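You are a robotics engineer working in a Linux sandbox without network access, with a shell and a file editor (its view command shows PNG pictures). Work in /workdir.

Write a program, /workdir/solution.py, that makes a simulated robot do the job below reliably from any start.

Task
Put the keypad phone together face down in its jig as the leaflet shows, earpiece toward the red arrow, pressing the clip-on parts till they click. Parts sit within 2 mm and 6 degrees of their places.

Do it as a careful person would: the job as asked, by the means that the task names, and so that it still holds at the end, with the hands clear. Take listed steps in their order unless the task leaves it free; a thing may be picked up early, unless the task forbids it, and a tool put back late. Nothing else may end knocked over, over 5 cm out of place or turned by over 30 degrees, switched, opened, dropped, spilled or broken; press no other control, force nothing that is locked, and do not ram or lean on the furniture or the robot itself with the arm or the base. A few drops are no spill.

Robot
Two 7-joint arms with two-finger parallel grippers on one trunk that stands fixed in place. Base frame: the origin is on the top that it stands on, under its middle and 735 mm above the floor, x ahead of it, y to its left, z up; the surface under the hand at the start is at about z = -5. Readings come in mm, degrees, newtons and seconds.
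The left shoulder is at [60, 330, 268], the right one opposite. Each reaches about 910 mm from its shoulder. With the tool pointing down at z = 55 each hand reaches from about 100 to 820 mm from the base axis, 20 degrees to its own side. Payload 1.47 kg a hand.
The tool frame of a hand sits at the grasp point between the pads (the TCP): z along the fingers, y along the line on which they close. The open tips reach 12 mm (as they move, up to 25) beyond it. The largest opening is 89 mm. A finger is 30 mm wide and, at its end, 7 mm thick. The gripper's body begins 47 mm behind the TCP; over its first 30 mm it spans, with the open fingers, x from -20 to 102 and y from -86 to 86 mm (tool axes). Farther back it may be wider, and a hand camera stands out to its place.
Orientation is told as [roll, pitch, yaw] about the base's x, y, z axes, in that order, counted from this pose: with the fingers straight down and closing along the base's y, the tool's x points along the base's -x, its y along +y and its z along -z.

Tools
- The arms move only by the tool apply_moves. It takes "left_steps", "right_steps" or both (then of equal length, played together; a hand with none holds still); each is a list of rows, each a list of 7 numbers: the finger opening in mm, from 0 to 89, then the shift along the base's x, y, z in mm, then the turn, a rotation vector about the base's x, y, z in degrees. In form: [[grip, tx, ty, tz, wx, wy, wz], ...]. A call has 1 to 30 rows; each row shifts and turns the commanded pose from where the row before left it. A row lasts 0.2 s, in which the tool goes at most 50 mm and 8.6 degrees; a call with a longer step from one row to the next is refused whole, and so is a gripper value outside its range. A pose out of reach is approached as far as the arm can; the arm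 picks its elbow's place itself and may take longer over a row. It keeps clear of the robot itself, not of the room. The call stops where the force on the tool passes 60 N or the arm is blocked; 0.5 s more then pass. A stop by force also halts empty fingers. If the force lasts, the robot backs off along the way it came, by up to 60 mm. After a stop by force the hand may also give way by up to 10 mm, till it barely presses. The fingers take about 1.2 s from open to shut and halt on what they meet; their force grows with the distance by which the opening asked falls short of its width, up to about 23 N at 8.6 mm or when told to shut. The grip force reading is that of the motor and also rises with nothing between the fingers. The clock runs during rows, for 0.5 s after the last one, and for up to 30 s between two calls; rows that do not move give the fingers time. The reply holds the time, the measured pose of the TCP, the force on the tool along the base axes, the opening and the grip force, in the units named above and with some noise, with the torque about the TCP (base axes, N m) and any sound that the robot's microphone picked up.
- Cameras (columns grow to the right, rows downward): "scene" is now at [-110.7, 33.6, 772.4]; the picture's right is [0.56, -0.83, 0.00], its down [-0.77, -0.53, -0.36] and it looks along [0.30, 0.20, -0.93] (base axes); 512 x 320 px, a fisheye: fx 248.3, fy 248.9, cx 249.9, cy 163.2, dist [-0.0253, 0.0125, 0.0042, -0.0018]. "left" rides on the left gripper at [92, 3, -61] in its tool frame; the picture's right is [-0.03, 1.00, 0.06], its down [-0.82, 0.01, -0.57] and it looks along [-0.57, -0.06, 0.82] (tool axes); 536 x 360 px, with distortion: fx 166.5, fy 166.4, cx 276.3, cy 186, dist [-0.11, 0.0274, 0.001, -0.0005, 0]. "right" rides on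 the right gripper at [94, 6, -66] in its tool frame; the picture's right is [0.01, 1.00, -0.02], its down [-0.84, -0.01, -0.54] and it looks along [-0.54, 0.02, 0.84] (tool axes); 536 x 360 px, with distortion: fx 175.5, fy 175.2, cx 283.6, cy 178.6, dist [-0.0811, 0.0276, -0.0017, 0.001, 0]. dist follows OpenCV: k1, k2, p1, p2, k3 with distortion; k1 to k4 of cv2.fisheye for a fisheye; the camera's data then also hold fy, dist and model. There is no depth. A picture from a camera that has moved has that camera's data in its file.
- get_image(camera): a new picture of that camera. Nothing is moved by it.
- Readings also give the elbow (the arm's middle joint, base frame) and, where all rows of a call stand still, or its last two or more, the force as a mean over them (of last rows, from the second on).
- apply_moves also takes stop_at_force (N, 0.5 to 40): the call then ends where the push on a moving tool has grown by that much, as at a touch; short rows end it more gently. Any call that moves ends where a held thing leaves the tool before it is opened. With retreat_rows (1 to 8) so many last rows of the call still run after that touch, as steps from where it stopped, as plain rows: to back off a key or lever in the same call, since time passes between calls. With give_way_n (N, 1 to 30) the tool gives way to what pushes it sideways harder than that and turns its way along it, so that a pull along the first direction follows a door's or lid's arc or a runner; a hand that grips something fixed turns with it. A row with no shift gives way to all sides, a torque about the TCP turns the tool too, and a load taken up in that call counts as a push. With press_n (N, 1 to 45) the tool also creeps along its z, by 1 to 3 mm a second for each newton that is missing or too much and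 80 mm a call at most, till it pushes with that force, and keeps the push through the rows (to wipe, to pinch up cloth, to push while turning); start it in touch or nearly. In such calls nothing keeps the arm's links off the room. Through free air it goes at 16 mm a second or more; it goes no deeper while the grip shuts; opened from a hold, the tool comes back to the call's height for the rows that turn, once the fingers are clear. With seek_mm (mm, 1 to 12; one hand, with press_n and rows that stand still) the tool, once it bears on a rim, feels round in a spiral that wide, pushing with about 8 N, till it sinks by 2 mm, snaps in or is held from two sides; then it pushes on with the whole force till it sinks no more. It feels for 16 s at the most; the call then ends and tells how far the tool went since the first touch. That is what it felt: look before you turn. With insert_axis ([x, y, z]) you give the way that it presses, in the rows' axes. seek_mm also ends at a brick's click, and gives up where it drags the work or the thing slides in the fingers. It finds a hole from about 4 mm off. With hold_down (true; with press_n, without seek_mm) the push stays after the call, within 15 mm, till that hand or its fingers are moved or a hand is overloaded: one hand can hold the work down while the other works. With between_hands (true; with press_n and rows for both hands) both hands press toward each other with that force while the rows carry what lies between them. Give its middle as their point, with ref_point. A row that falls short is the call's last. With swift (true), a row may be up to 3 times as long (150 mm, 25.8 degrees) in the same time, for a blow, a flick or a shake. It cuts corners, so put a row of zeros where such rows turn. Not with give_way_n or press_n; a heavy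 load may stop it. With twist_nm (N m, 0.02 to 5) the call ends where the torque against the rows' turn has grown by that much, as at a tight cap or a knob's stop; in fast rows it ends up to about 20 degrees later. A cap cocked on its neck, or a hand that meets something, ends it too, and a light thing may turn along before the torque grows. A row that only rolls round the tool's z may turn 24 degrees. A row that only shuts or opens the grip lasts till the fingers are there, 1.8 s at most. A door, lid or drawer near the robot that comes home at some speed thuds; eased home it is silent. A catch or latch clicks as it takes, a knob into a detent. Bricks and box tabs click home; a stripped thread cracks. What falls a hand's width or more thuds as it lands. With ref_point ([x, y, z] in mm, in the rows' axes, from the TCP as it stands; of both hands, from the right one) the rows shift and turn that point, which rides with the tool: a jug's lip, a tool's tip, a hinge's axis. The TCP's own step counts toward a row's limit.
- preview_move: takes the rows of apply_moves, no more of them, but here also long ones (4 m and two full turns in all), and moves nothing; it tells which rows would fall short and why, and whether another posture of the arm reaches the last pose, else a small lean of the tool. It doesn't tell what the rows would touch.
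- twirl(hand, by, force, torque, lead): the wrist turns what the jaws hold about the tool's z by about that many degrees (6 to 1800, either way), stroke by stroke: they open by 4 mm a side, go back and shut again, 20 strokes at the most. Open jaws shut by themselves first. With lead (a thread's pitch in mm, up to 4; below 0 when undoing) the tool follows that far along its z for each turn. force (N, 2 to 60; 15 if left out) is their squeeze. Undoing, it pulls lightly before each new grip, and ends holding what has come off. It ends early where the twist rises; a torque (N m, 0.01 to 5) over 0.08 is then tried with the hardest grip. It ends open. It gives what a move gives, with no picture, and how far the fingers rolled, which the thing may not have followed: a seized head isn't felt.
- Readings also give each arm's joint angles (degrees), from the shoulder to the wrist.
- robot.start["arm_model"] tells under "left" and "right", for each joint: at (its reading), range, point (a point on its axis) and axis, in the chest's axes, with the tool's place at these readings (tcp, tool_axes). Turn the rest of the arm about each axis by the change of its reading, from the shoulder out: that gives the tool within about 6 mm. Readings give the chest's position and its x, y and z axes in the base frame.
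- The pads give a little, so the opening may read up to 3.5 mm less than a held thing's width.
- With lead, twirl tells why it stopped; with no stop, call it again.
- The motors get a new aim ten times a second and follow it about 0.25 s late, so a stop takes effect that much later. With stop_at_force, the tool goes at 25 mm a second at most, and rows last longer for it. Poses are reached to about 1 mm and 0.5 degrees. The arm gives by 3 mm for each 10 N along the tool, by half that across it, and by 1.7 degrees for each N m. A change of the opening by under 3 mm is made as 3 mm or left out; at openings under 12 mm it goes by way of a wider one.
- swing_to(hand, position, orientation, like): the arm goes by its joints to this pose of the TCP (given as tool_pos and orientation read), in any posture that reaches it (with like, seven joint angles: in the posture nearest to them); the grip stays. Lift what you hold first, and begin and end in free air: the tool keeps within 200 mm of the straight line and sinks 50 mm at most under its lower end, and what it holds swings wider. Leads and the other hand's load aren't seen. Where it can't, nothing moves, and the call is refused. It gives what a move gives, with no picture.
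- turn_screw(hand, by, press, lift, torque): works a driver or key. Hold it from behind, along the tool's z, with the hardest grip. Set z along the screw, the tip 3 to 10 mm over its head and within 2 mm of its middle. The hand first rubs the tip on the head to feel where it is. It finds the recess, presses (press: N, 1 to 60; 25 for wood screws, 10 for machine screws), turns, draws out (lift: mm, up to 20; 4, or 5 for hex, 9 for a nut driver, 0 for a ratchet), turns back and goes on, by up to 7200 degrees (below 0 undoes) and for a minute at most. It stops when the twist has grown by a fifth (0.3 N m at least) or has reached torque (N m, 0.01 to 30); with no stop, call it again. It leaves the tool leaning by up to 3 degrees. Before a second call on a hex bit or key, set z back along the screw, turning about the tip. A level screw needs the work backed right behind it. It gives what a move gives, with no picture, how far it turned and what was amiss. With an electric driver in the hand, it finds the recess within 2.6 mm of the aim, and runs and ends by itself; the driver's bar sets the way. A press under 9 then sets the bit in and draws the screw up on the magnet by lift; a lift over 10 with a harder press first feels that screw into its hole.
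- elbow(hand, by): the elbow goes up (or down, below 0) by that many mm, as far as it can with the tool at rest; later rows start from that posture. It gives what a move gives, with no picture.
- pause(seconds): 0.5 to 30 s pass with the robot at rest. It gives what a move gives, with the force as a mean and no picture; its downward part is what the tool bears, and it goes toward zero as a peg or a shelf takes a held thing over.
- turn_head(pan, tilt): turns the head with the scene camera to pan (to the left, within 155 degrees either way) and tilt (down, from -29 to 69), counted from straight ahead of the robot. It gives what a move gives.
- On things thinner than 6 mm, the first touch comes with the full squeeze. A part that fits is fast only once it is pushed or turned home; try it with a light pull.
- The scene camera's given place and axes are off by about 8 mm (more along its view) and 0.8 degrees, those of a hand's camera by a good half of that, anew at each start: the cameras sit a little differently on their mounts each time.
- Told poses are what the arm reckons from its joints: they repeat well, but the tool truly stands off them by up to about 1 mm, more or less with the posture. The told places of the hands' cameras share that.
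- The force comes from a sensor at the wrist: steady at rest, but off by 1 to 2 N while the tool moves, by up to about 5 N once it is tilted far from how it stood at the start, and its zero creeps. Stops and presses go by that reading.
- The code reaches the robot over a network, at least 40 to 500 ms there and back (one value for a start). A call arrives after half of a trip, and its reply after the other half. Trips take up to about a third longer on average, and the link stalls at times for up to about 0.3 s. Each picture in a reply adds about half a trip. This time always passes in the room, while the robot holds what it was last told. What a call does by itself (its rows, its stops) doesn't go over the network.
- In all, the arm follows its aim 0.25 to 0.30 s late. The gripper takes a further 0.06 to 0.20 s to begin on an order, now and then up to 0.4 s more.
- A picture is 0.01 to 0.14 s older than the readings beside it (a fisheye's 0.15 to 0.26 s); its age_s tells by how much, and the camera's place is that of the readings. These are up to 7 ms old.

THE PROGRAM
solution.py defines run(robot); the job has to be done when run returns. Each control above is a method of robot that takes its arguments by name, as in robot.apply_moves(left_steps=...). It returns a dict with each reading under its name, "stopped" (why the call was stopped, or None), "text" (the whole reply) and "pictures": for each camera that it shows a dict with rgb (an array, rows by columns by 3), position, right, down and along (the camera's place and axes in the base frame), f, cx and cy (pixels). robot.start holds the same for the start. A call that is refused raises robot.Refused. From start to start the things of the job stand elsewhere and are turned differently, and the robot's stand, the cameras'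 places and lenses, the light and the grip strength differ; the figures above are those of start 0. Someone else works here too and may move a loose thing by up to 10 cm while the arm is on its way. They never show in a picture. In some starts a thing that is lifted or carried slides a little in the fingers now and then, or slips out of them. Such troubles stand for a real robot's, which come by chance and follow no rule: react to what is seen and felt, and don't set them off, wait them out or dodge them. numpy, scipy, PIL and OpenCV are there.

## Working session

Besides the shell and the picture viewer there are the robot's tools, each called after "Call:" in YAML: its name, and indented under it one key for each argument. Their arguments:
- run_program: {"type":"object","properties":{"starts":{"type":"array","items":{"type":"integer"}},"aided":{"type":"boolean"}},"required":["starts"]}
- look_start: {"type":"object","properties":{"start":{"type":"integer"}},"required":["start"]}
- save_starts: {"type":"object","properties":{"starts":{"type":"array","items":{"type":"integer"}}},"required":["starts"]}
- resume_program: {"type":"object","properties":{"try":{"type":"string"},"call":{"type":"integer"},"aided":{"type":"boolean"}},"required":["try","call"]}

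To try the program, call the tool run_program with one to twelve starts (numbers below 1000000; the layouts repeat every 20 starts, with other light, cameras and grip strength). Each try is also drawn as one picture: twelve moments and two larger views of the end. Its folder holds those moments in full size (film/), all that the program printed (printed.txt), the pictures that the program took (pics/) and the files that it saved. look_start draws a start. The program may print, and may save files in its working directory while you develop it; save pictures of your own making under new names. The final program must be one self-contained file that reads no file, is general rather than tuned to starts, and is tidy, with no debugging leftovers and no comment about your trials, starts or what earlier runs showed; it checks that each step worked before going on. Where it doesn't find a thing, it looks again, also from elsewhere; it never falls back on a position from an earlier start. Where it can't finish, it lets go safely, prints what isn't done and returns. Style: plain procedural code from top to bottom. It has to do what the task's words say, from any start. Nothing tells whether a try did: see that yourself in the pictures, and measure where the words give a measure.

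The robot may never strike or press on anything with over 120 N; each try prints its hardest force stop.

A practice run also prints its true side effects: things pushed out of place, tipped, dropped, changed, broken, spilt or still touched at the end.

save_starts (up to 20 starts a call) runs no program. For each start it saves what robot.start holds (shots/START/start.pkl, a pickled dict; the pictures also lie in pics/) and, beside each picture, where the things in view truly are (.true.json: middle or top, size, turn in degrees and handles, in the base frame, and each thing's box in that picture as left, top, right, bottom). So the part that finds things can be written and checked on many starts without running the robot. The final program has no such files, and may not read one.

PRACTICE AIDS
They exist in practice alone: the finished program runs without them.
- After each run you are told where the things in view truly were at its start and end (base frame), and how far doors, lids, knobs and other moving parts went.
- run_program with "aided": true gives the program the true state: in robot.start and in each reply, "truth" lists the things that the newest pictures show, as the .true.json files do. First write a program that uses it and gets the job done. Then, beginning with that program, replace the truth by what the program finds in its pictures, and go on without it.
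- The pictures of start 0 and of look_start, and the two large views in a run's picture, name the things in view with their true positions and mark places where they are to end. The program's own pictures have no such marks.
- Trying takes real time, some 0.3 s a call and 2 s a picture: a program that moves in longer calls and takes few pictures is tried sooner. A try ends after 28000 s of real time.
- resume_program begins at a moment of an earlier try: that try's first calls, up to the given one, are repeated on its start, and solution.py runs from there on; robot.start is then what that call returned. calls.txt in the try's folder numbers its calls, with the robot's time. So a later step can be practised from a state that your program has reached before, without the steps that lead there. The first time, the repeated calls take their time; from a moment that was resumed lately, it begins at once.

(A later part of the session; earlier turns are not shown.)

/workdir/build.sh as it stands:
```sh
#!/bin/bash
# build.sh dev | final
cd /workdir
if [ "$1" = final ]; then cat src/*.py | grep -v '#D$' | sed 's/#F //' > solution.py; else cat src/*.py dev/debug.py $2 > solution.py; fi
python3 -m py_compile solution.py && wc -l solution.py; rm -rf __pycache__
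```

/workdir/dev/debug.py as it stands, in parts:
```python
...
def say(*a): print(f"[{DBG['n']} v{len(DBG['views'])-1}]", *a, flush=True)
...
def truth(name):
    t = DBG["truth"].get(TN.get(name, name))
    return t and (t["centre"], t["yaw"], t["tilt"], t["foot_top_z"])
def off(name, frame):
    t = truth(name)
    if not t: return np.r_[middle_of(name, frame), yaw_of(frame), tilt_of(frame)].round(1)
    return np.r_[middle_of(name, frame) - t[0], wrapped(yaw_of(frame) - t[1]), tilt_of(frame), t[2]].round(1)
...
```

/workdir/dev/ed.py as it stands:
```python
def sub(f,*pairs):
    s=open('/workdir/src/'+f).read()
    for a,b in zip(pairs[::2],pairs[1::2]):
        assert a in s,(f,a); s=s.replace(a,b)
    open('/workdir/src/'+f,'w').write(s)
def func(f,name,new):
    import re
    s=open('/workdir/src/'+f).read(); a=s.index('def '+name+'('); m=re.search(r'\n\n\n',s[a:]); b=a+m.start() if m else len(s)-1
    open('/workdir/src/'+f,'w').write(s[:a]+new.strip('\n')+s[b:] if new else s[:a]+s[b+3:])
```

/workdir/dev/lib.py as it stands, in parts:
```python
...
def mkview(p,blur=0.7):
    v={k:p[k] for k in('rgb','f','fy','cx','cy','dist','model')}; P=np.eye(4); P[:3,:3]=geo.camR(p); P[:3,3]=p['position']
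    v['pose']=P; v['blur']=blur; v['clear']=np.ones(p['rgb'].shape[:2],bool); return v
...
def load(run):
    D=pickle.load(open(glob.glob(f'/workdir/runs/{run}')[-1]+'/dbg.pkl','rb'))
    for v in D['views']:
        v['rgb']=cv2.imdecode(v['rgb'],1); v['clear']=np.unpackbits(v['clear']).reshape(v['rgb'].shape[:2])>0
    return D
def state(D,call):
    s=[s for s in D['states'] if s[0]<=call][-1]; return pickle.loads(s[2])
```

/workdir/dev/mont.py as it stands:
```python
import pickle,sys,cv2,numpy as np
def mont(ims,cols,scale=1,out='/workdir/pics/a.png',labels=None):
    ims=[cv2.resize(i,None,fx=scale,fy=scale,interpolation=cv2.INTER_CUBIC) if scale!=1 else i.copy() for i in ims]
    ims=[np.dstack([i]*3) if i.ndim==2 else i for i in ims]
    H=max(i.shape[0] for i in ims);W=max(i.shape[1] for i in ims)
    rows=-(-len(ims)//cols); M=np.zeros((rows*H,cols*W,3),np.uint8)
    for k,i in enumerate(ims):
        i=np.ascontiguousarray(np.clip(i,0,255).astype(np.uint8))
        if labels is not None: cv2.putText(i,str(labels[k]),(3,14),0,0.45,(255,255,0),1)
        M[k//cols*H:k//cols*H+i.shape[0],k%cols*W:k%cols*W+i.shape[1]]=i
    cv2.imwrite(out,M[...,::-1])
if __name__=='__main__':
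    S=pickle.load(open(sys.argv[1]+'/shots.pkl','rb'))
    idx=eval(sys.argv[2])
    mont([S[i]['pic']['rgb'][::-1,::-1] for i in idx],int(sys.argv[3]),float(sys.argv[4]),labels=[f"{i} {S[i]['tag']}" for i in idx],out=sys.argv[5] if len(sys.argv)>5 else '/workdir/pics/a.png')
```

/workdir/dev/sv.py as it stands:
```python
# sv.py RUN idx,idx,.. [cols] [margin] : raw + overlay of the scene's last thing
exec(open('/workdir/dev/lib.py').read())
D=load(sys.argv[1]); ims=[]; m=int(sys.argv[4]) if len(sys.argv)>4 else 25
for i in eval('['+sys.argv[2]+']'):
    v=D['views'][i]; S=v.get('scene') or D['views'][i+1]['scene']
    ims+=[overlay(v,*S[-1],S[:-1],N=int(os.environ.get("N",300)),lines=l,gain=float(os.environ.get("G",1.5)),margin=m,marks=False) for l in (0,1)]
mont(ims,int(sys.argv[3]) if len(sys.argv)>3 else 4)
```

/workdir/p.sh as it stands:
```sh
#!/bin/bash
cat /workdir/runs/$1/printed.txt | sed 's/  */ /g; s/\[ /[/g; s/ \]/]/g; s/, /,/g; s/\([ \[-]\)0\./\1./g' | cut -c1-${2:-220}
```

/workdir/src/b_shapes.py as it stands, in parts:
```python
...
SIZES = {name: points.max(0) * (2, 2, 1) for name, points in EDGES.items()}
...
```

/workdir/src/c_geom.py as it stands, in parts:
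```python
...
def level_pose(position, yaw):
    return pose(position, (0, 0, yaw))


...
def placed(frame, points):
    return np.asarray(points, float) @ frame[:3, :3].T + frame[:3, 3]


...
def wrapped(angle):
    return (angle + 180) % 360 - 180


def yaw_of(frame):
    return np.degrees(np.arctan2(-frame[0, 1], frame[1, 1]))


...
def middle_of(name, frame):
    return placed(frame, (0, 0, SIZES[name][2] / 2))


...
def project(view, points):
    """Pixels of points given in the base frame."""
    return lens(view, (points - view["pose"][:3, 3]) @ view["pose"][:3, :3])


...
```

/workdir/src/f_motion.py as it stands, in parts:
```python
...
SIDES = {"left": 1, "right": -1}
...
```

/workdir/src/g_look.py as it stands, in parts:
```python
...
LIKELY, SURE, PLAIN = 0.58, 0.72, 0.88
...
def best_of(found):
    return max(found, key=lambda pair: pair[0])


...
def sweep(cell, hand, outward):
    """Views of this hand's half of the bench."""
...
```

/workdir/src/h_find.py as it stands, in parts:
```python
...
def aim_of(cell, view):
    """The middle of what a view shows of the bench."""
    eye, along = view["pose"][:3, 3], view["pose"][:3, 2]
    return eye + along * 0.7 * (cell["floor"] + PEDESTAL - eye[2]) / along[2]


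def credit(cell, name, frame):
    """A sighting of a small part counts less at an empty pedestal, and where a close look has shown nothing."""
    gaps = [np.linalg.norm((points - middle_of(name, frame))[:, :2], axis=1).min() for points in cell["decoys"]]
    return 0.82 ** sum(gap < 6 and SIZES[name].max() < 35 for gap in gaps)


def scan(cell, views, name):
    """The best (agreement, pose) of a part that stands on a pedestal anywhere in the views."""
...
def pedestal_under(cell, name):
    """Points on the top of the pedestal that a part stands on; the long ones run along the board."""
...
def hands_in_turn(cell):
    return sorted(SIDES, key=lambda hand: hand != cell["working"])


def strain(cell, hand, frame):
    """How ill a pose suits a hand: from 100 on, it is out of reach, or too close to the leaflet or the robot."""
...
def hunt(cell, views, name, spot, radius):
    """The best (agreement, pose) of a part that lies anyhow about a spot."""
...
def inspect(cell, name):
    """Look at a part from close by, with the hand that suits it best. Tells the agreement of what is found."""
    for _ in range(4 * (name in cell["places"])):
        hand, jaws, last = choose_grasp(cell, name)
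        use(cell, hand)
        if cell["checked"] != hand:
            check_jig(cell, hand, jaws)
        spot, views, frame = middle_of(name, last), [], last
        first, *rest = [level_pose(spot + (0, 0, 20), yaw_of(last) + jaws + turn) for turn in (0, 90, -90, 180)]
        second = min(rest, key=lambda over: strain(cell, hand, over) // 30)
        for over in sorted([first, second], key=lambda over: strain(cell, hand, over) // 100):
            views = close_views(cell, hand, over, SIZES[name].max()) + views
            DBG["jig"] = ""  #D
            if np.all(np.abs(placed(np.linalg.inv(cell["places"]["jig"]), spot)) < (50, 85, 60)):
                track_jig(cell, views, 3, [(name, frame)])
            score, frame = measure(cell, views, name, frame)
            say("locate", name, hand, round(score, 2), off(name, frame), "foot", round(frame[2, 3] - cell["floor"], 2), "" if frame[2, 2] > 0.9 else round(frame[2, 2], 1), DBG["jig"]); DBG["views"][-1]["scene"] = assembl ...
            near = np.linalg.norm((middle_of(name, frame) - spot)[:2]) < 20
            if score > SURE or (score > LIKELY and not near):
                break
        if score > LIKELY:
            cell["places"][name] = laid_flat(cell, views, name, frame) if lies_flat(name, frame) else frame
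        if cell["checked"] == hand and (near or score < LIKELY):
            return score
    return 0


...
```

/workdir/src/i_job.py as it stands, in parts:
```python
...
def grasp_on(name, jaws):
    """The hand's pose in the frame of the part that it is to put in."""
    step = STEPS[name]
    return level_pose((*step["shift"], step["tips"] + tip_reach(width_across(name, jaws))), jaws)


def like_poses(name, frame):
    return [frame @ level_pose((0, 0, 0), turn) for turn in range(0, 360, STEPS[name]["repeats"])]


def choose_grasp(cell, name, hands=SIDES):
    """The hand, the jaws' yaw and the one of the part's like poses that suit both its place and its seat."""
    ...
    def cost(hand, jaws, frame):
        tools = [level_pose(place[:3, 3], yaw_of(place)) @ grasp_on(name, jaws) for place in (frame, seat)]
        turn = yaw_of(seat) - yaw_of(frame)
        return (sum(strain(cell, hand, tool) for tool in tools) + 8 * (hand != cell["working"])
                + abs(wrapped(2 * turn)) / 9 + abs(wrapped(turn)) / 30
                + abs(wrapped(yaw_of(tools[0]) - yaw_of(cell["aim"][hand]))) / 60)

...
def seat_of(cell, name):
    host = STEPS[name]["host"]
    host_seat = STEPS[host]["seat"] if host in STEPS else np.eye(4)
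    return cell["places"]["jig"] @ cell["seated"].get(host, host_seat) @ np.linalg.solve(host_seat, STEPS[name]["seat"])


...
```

```bash
cd /workdir && for r in runs/044*; do echo $r $(grep -c "heard: snap" $r/printed.txt) $(grep -c "thud" $r/printed.txt); done; ./p.sh 044_start115 130 | sed -n '/== ringer/,/== rear/p'; ./p.sh 044_start115 130 | sed -n '/== front/,/== red/p' | head -22
```

```text
runs/044_start103 5 0
runs/044_start108 5 0
runs/044_start110 5 0
runs/044_start112 5 0
runs/044_start115 5 0
runs/044_start119 5 0
[480 v70] == ringer speaker
[488 v72] locate ringer speaker left .95 [429.9 -203. 14.3 -65.4 5.1] foot 9.05 
[494 v72] grip left 30.0 [-.5 . .5] 1.0
[498 v73] sight jig .76 [-.8 .4 .6 -.2] held [-. .1 . .2 . -.] [.9 .9] 
[500 v73] dab [. .] [.3 -.5 1.5 .1] 1.5
[502 v73] dab [. .] [.4 -.6 1.6 .1] 1.5
[504 v73] dab [. .] [-.1 .3 4.8 .1] 1.5
[506 v73] dab [.2 -.2] [.1 -.4 4.3 -.4] 1.5
[508 v73] dab [.5 .1] [.3 .2 4.1 .1] 1.5
[510 v73] dab [-.6 -.1] [-.7 -.8 4.1 .1] 1.5
[512 v73] dab [-.6 .] [-.6 -.2 4.1 .1] 1.5
[514 v73] dab [.8 -.1] [.5 -.3 4. .1] 1.5
[516 v73] dab [-.7 .4] [-.3 .6 4.1 .1] 1.5
[518 v73] dab [1. .2] [.9 .1 4.2 .1] 1.5
[520 v73] dab [-1. .3] [-1. .2 4. .1] 1.5
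[522 v73] dab [.6 .8] [.7 .7 3.9 -.4] 1.5
[528 v75] locate ringer speaker left .95 [288.9 -33.5 32.8 -87.5 2.6] foot 26.96 jig .78 [1.3 .6 -. .1]
[528 v75] sits? [.36 .3 .96 . -. -.02]
[531 v75] pat [-.3 -.1 1.]
[533 v75] SOUND heard: snap
[533 v75] press 2 [-1.1 1.6 5.7]
[535 v75] pat [-. -.3 -.3]
[536 v75] == camera
[555 v77] check right jig .90 [.8 -.6 -.1 -.8]
[561 v79] locate camera right .95 [414.1 -131.8 14.8 -87.7 3.2] foot 8.8 
[567 v79] grip right 12.0 [.3 .3 .1] 1.0
camera: stopped in row 14 (right hand): the held thing left the tool; the commanded pose is now the measured one
[576 v81] check right jig .90 [.1 -.4 -.2 .]
[580 v83] locate camera right .87 [376.2 -29.6 33.8 -84.3 3.2] foot 27.73 jig .87 [-. .2 .3 .]
[580 v83] sits? [.26 .57 1.73 -. . 3.74]
[583 v83] pat [-.3 .7 1.4]
[586 v83] SOUND heard: snap
[586 v83] press 3 [-1.3 -.5 7.3]
[588 v83] pat [.2 .7 .1]
[589 v83] == rear frame
[87 v21] == front shell
[92 v23] check left jig .90 [-.2 .3 .2 -.1]
[98 v25] locate front shell left .9 [300.4 84.9 16. -66.1 .2] foot 7.91 
[112 v25] grip left 56.0 [-.3 -.4 -.5] 1.0
[116 v26] sight jig .87 [.4 -.1 -.3 -.1] held [-. -.2 .1 .1 .5 .3] [.83 .83] 
[118 v26] dab [. .] [-.6 .1 3. -.1] .0
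[120 v26] dab [.2 .] [.2 .2 2.9 -.1] .0
[122 v26] dab [.1 -.3] [.3 -.3 3.1 .3] .0
[124 v26] dab [-.3 -.3] [-.6 -.1 2.9 -.2] .0
[126 v26] dab [.9 .1] [.8 -.4 2.5 -.2] .0
[128 v26] dab [-.1 .6] [-.3 .8 3.2 -.2] .0
[130 v26] dab [.8 .4] [.8 .3 2.9 .3] .0
[132 v26] dab [-.2 -.6] [-.3 . 3.1 -.1] .0
[134 v26] dab [-.2 -.7] [-.1 -.5 3.2 -.2] .0
[136 v26] dab [-1.3 .1] [-1.6 .4 3.1 .3] .0
[138 v26] dab [-1.1 -.5] [-.9 -.6 3. .3] .0
[140 v26] dab [.5 .8] [.6 .4 3.1 -.2] .0
[148 v28] near .97 [329.5 -29.6 25.4 -86.6 3.]
[148 v28] locate front shell left .97 [329.5 -29.6 25.4 -86.6 3.] foot 17.75 jig .87 [-.6 -.1 -.1 .3]
[148 v28] sits? [.79 -.44 1.75 .01 -3.03 .28]
[155 v28] pat [-.4 -.6 2.]
[164 v28] grip left 56.0 [-.3 .1 .3] 1.0
```

View /workdir/runs/044_start119/film.png

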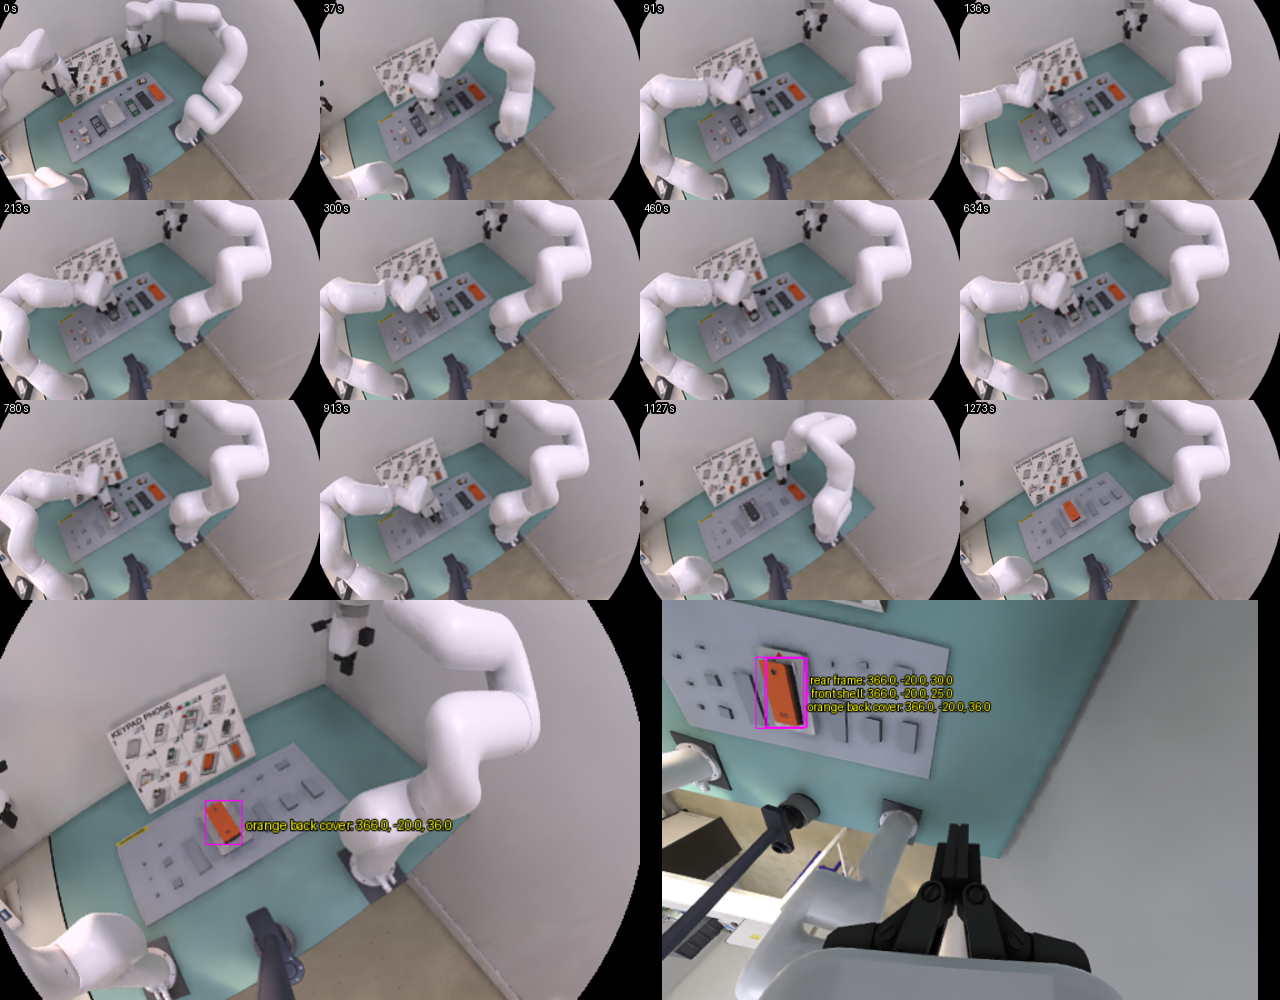

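```bash
cd /workdir && cat > /tmp/a.py <<'EOF'
exec(open('/workdir/dev/lib.py').read())
L={103:(614,-19,120,-96),108:(557,-12,126,-93),110:(593,-118,122,-94),112:(627,-73,128,-96),115:(603,-19,117,-88),119:(647,1,126,-84)}
ims=[]
for s,(x,y,z,yaw) in L.items():
    D=load(f'044_start{s}'); F=level_pose((x,y,z),yaw)
    u,w=np.meshgrid(np.linspace(-230,230,640),np.linspace(135,-135,376)); P=placed(F,np.dstack([u,w*0.15,w]))
    def sc(v):
        q=(P[::20,::20]-v['pose'][:3,3])@v['pose'][:3,:3]
        px=project(v,P[::20,::20]).astype(np.float32); return (cv2.remap(v['clear'].astype(np.float32),px,None,0)*(q[...,2]>0.5*np.hypot(q[...,0],q[...,1]))).mean()
    v=max(D['views'],key=sc); print(s,sc(v))
    ims.append(cv2.remap(v['rgb'],project(v,P).astype(np.float32),None,cv2.INTER_CUBIC))
cv2.imwrite('/workdir/pics/a.png',np.vstack([np.hstack(ims[i:i+2]) for i in (0,2,4)])[...,::-1])
EOF
python3 /tmp/a.py; ls pics | head -50 | tr '\n' ' '
```

```text
103 0.17105263
108 0.24671052
110 0.2631579
112 0.28125
115 0.34868422
119 0.27302632
a.png b.png c.png 
```

View /workdir/pics/a.png

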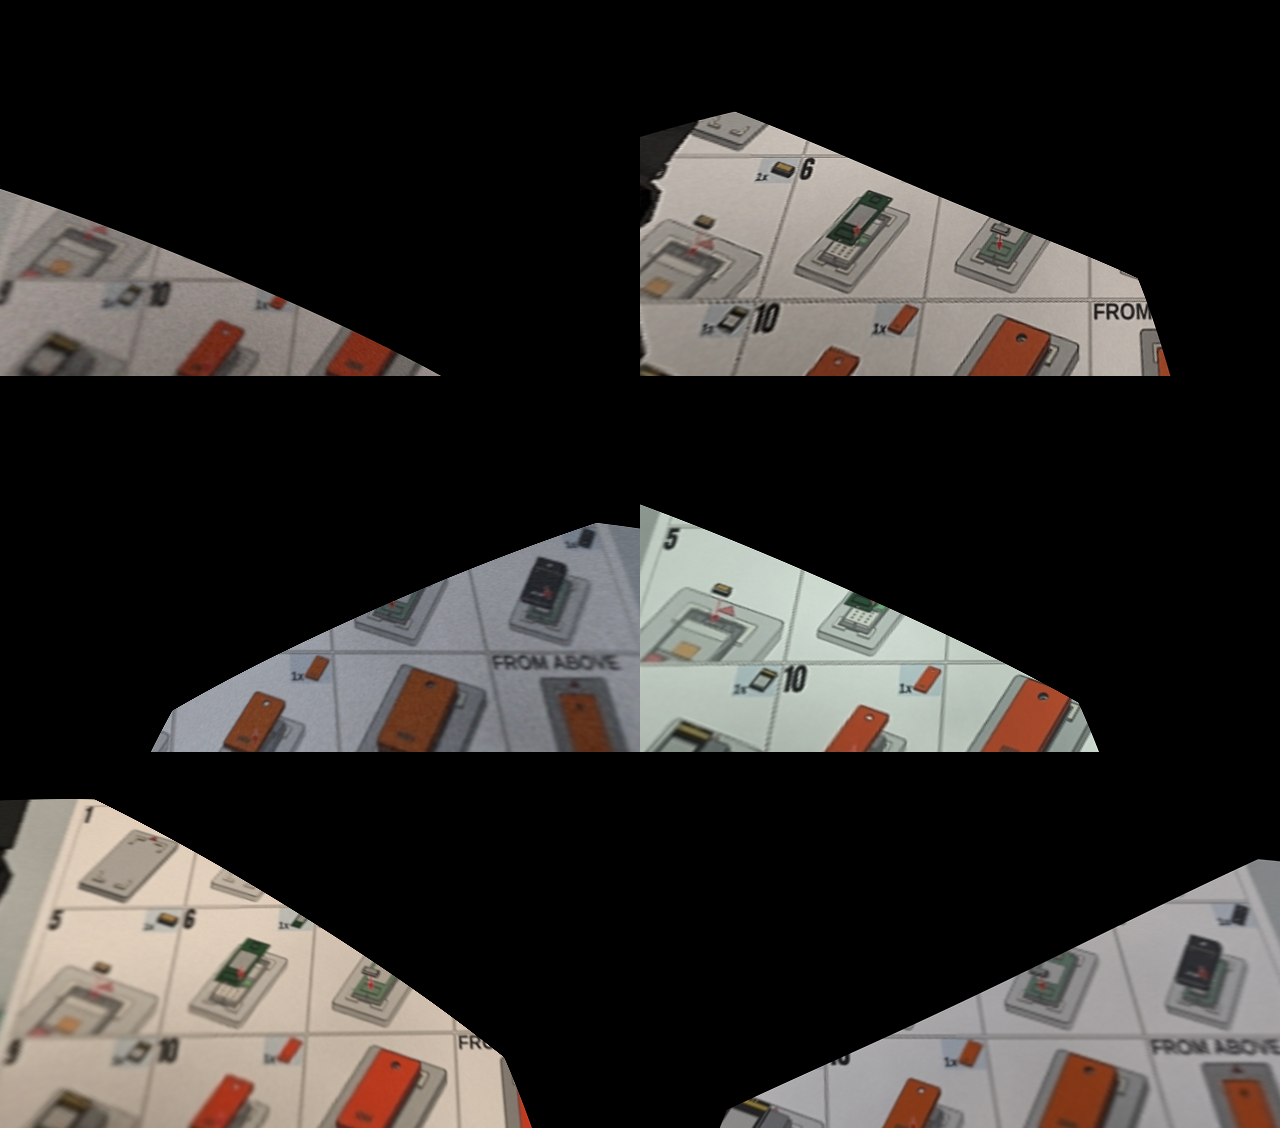

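```bash
cd /workdir && ls runs/044_start119/pics | head -8; cat > /tmp/a.py <<'EOF'
exec(open('/workdir/dev/lib.py').read())
L={103:(614,-19,120,-96),108:(557,-12,126,-93),110:(593,-118,122,-94),112:(627,-73,128,-96),115:(603,-19,117,-88),119:(647,1,126,-84)}
for s in L:
    print(s,[os.path.basename(f) for f in sorted(glob.glob(f'/workdir/runs/044_start{s}/pics/*scene*'))][:3], cv2.imread(sorted(glob.glob(f'/workdir/runs/044_start{s}/film/*'))[-1]).shape)
EOF
python3 /tmp/a.py; ls shots | tr '\n' ' '
```

```text
000_left.json
000_left.png
000_right.json
000_right.png
000_scene.json
000_scene.png
019_right.json
019_right.png
103 ['000_scene.json', '000_scene.png'] (400, 640, 3)
108 ['000_scene.json', '000_scene.png'] (400, 640, 3)
110 ['000_scene.json', '000_scene.png'] (400, 640, 3)
112 ['000_scene.json', '000_scene.png'] (400, 640, 3)
115 ['000_scene.json', '000_scene.png'] (400, 640, 3)
119 ['000_scene.json', '000_scene.png'] (400, 640, 3)
0 1 10 11 12 13 14 15 16 17 18 19 2 20 21 22 23 24 25 26 27 28 29 3 30 31 32 33 34 35 36 37 38 39 4 40 41 42 43 44 45 46 47 48 49 5 50 51 52 53 54 55 56 57 58 59 6 7 8 9 
```

```bash
cd /workdir && cat > /tmp/a.py <<'EOF'
exec(open('/workdir/dev/lib.py').read())
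L={103:(614,-19,120,-96),108:(557,-12,126,-93),110:(593,-118,122,-94),112:(627,-73,128,-96),115:(603,-19,117,-88),119:(647,1,126,-84)}
ims=[]
for s,(x,y,z,yaw) in L.items():
    p=json.load(open(f'/workdir/runs/044_start{s}/pics/000_scene.json')); w0=cv2.imread(f'/workdir/runs/044_start{s}/pics/000_scene.png').shape[1]
    im=cv2.imread(sorted(glob.glob(f'/workdir/runs/044_start{s}/film/*'))[-1]); p['rgb']=im; v=mkview(p)
    u,w=np.meshgrid(np.linspace(-240,240,640),np.linspace(140,-135,376)); P=placed(level_pose((x,y,z),yaw),np.dstack([u,w*0.36-40,w]))
    ims.append(cv2.remap(im,(project(v,P)*im.shape[1]/w0).astype(np.float32),None,cv2.INTER_CUBIC))
cv2.imwrite('/workdir/pics/a.png',np.vstack([np.hstack(ims[i:i+2]) for i in (0,2,4)]))
EOF
python3 /tmp/a.py
```

```text
(no output)
```

View /workdir/pics/a.png

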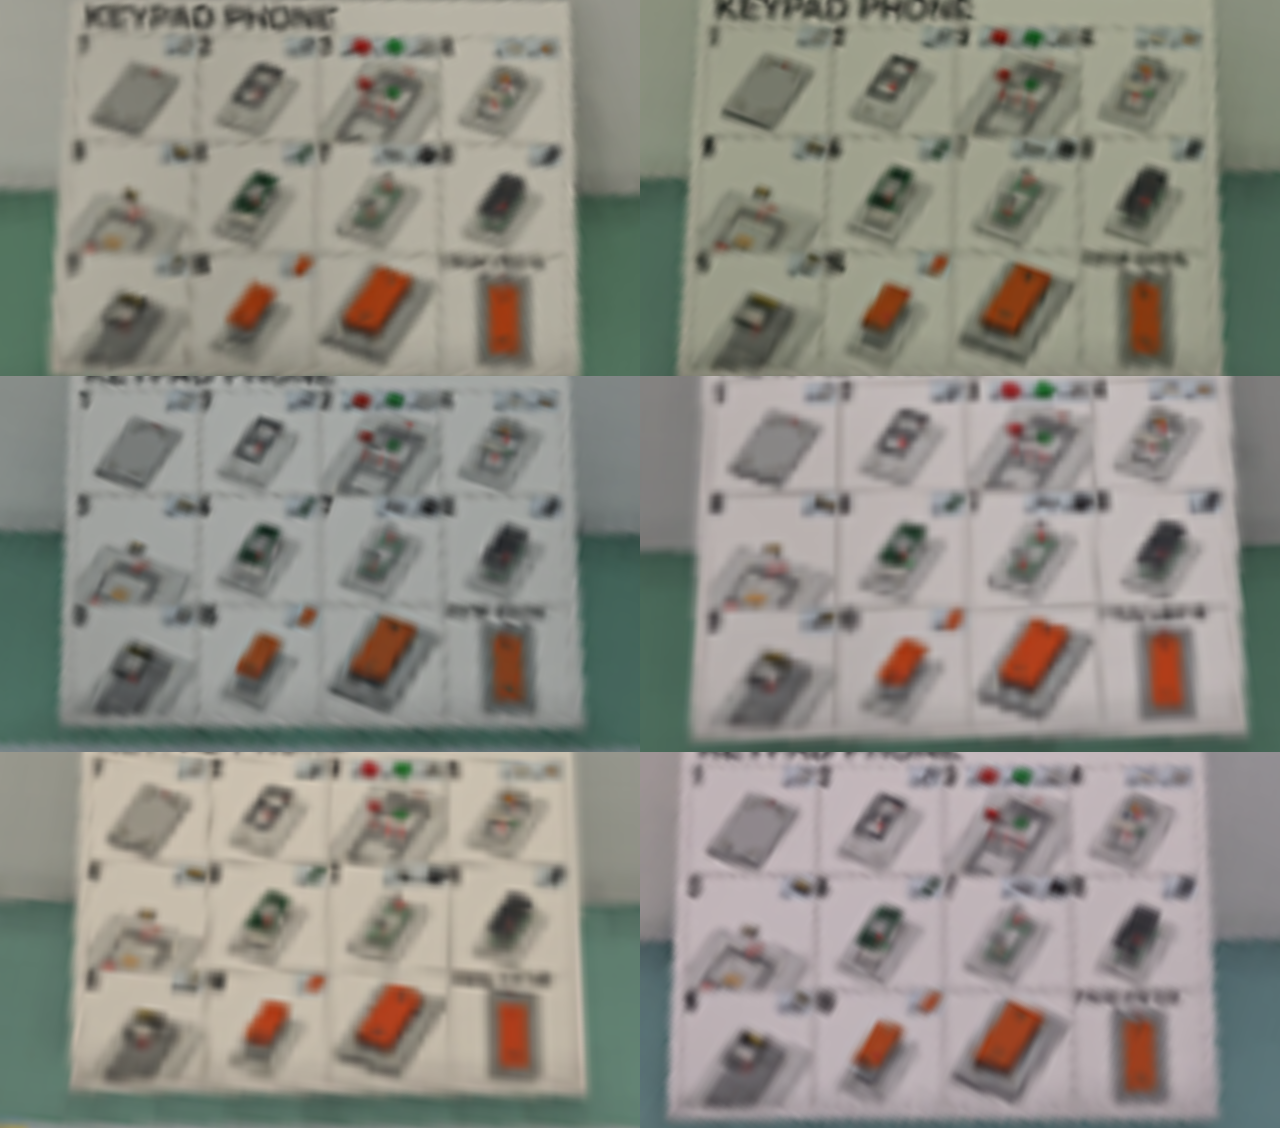

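```bash
cd /workdir && cat > /tmp/a.py <<'EOF'
exec(open('/workdir/dev/lib.py').read())
D=load('044_start115'); cell=state(D,540); n='camera'; print(off(n,cell['places'][n]))
for hand in SIDES:
  for jaws in (90,270):
    for fr in like_poses(n,cell['places'][n]):
      print(hand,jaws,round(yaw_of(fr)),[round(strain(cell,hand,level_pose(p[:3,3],yaw_of(p))@grasp_on(n,jaws))) for p in (fr,seat_of(cell,n))],end=' | ')
    print()
EOF
python3 /tmp/a.py; ./p.sh 044_start112 150 | sed -n '/== round/,/== keypad/p'; N=250 G=1.2 python3 dev/sv.py 044_start112 49,50,51,52 4 30
```

```text
[ 414.  -132.3   13.7    8.     0.5]
left 90 8 [15, 11] | left 90 98 [15, 11] | left 90 -172 [48, 11] | left 90 -82 [16, 11] | 
left 270 8 [48, 10] | left 270 98 [16, 10] | left 270 -172 [15, 10] | left 270 -82 [15, 10] | 
right 90 8 [9, 10] | right 90 98 [8, 10] | right 90 -172 [9, 10] | right 90 -82 [66, 10] | 
right 270 8 [9, 9] | right 270 98 [66, 9] | right 270 -172 [9, 9] | right 270 -82 [8, 9] | 
[251 v46] == round menu key
[270 v48] check right jig .74 [-.1 . .4 -.2]
[277 v50] near .27 [339.9 -233.9 16.5 -93. 80.5]
[277 v50] locate round menu key right .52 [342. -232.4 21.9 159. 88.6] foot 16.4 -.0 
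[283 v52] near .41 [342.1 -231.8 22.5 161. 88.3]
[283 v52] locate round menu key right .41 [342.1 -231.8 22.5 161. 88.3] foot 17.06 -.0 
[302 v58] survey round m .75,
[307 v60] check left jig .74 [.1 . . .3]
[315 v62] locate round menu key left .81 [302.5 266.6 17.7 -101.9 3.] foot 8.61 
[329 v62] grip left 18.9 [.4 -.3 -.2] 1.0
[333 v63] sight jig .73 [-.3 -.2 .2 -.1] held [-.1 .1 . -. -. .] [.66 .7] 
[335 v63] dab [. .] [-.6 -. .2 -.2] .0
[343 v65] locate round menu key left .96 [350.5 -14.7 25.1 -103. .8] foot 16.04 jig .77 [.3 .1 -.2 .]
[343 v65] sits? [.23 -.09 -. . . 1.32]
[347 v65] pat [-.4 -.6 -.2]
[348 v65] == keypad
```

View /workdir/pics/a.png

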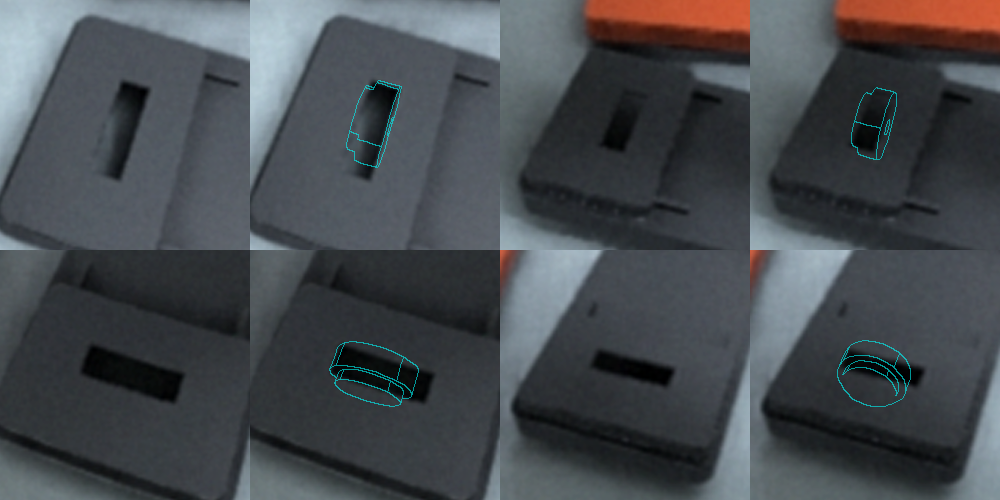

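```bash
cd /workdir && cat > /tmp/e.py <<'EOF'
exec(open('/workdir/dev/ed.py').read())
func('h_find.py','survey','''def note_sightings(cell, found, needed):
    for name, (score, frame) in found.items():
        if score > needed:
            cell["places"][name] = frame
            cell["pedestals"].setdefault(name, pedestal_under(cell, name))


def survey(cell, views, names):
    """Note where the parts lie; look again from the other side for those that aren't clear."""
    found = {name: scan(cell, views, name) for name in names}
    note_sightings(cell, found, SURE)
    unclear = [name for name in names if found[name][0] <= SURE]
    if unclear:
        views = [view for hand in hands_in_turn(cell) for view in sweep(cell, hand, False)]
    for name in unclear:
        found[name] = best_of([found[name], *(hunt(cell, [view], name, aim_of(cell, view), 150) for view in views)])
    note_sightings(cell, found, LIKELY)
    say("survey", *[f"{n[:7]} {s:.2f}" + (f" {off(n, F)}" if F is not None and truth(n) and (np.abs(off(n, F)[:3]).max() > 4) else "") + "," for n, (s, F) in found.items()], *unclear)  #D
''')
func('h_find.py','credit','''def credit(cell, name, frame):
    """A small part counts less at an empty pedestal, where a close look showed nothing, or tumbled for no reason."""
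    gaps = [np.linalg.norm((points - middle_of(name, frame))[:, :2], axis=1).min() for points in cell["decoys"]]
    doubts = sum(gap < 6 for gap in gaps) + int(frame[2, 2] < 0.8 and name not in cell["handled"])
    return 0.82 ** doubts if SIZES[name].max() < 35 else 1
''')
sub('h_find.py','''    for _ in range(4 * (name in cell["places"])):
''','''    for look in range(4 * (name in cell["places"])):
''','''        if cell["checked"] == hand and (near or score < LIKELY):
''','''        suited = look > 0 or choose_grasp(cell, name)[0] == hand
        if cell["checked"] == hand and (near and suited or score < LIKELY):
''')
sub('i_job.py','abs(wrapped(2 * turn)) / 9','abs(wrapped(2 * turn)) / 5')
EOF
python3 /tmp/e.py; cat > /tmp/a.py <<'EOF'
exec(open('/workdir/dev/lib.py').read())
ims=[]
for s in (108,112,115,119):
    D=load(f'044_start{s}')
    i=[i for i,v in enumerate(D['views']) if v.get('scene') and v['scene'][-1][0]=='rear frame'][0]; F=D['views'][i]['scene'][-1][1]
    for v in D['views'][i-1:i+1]:
        u,w=np.meshgrid(np.arange(-32,32,.25),np.arange(66,-66,-.25)); P=placed(F,np.dstack([u,w,u*0+13.2]))
        ims.append(np.clip(cv2.remap(v['rgb'],project(v,P).astype(np.float32),None,cv2.INTER_CUBIC)*2.0,0,255).astype(np.uint8))
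cv2.imwrite('/workdir/pics/a.png',np.hstack(ims[::2]+ims[3:4])[...,::-1])
EOF
python3 /tmp/a.py
```

```text
(no output)
```

View /workdir/pics/a.png

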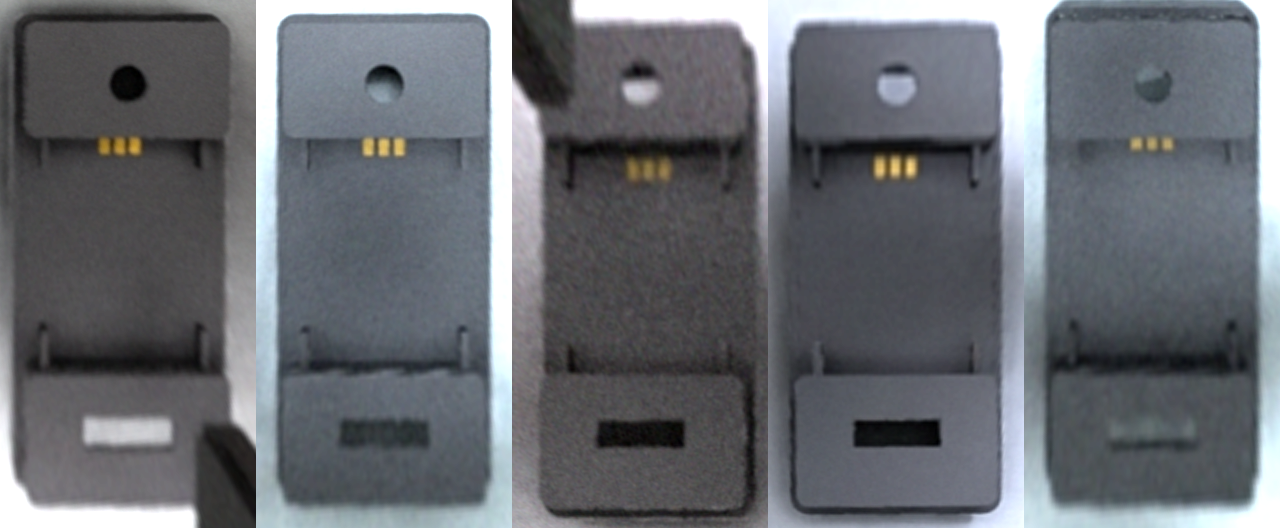

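```bash
cd /workdir && grep -n "note_sightings\|suited\|doubts" src/h_find.py | cut -c1-140 && ./build.sh final && awk 'length>120{print FNR": "length}' solution.py; ./build.sh dev
```

```text
33:    doubts = sum(gap < 6 for gap in gaps) + int(frame[2, 2] < 0.8 and name not in cell["handled"])
34:    return 0.82 ** doubts if SIZES[name].max() < 35 else 1
51:def note_sightings(cell, found, needed):
61:    note_sightings(cell, found, SURE)
67:    note_sightings(cell, found, LIKELY)
239:        suited = look > 0 or choose_grasp(cell, name)[0] == hand
240:        if cell["checked"] == hand and (near and suited or score < LIKELY):
1657 solution.py
1736 solution.py
```

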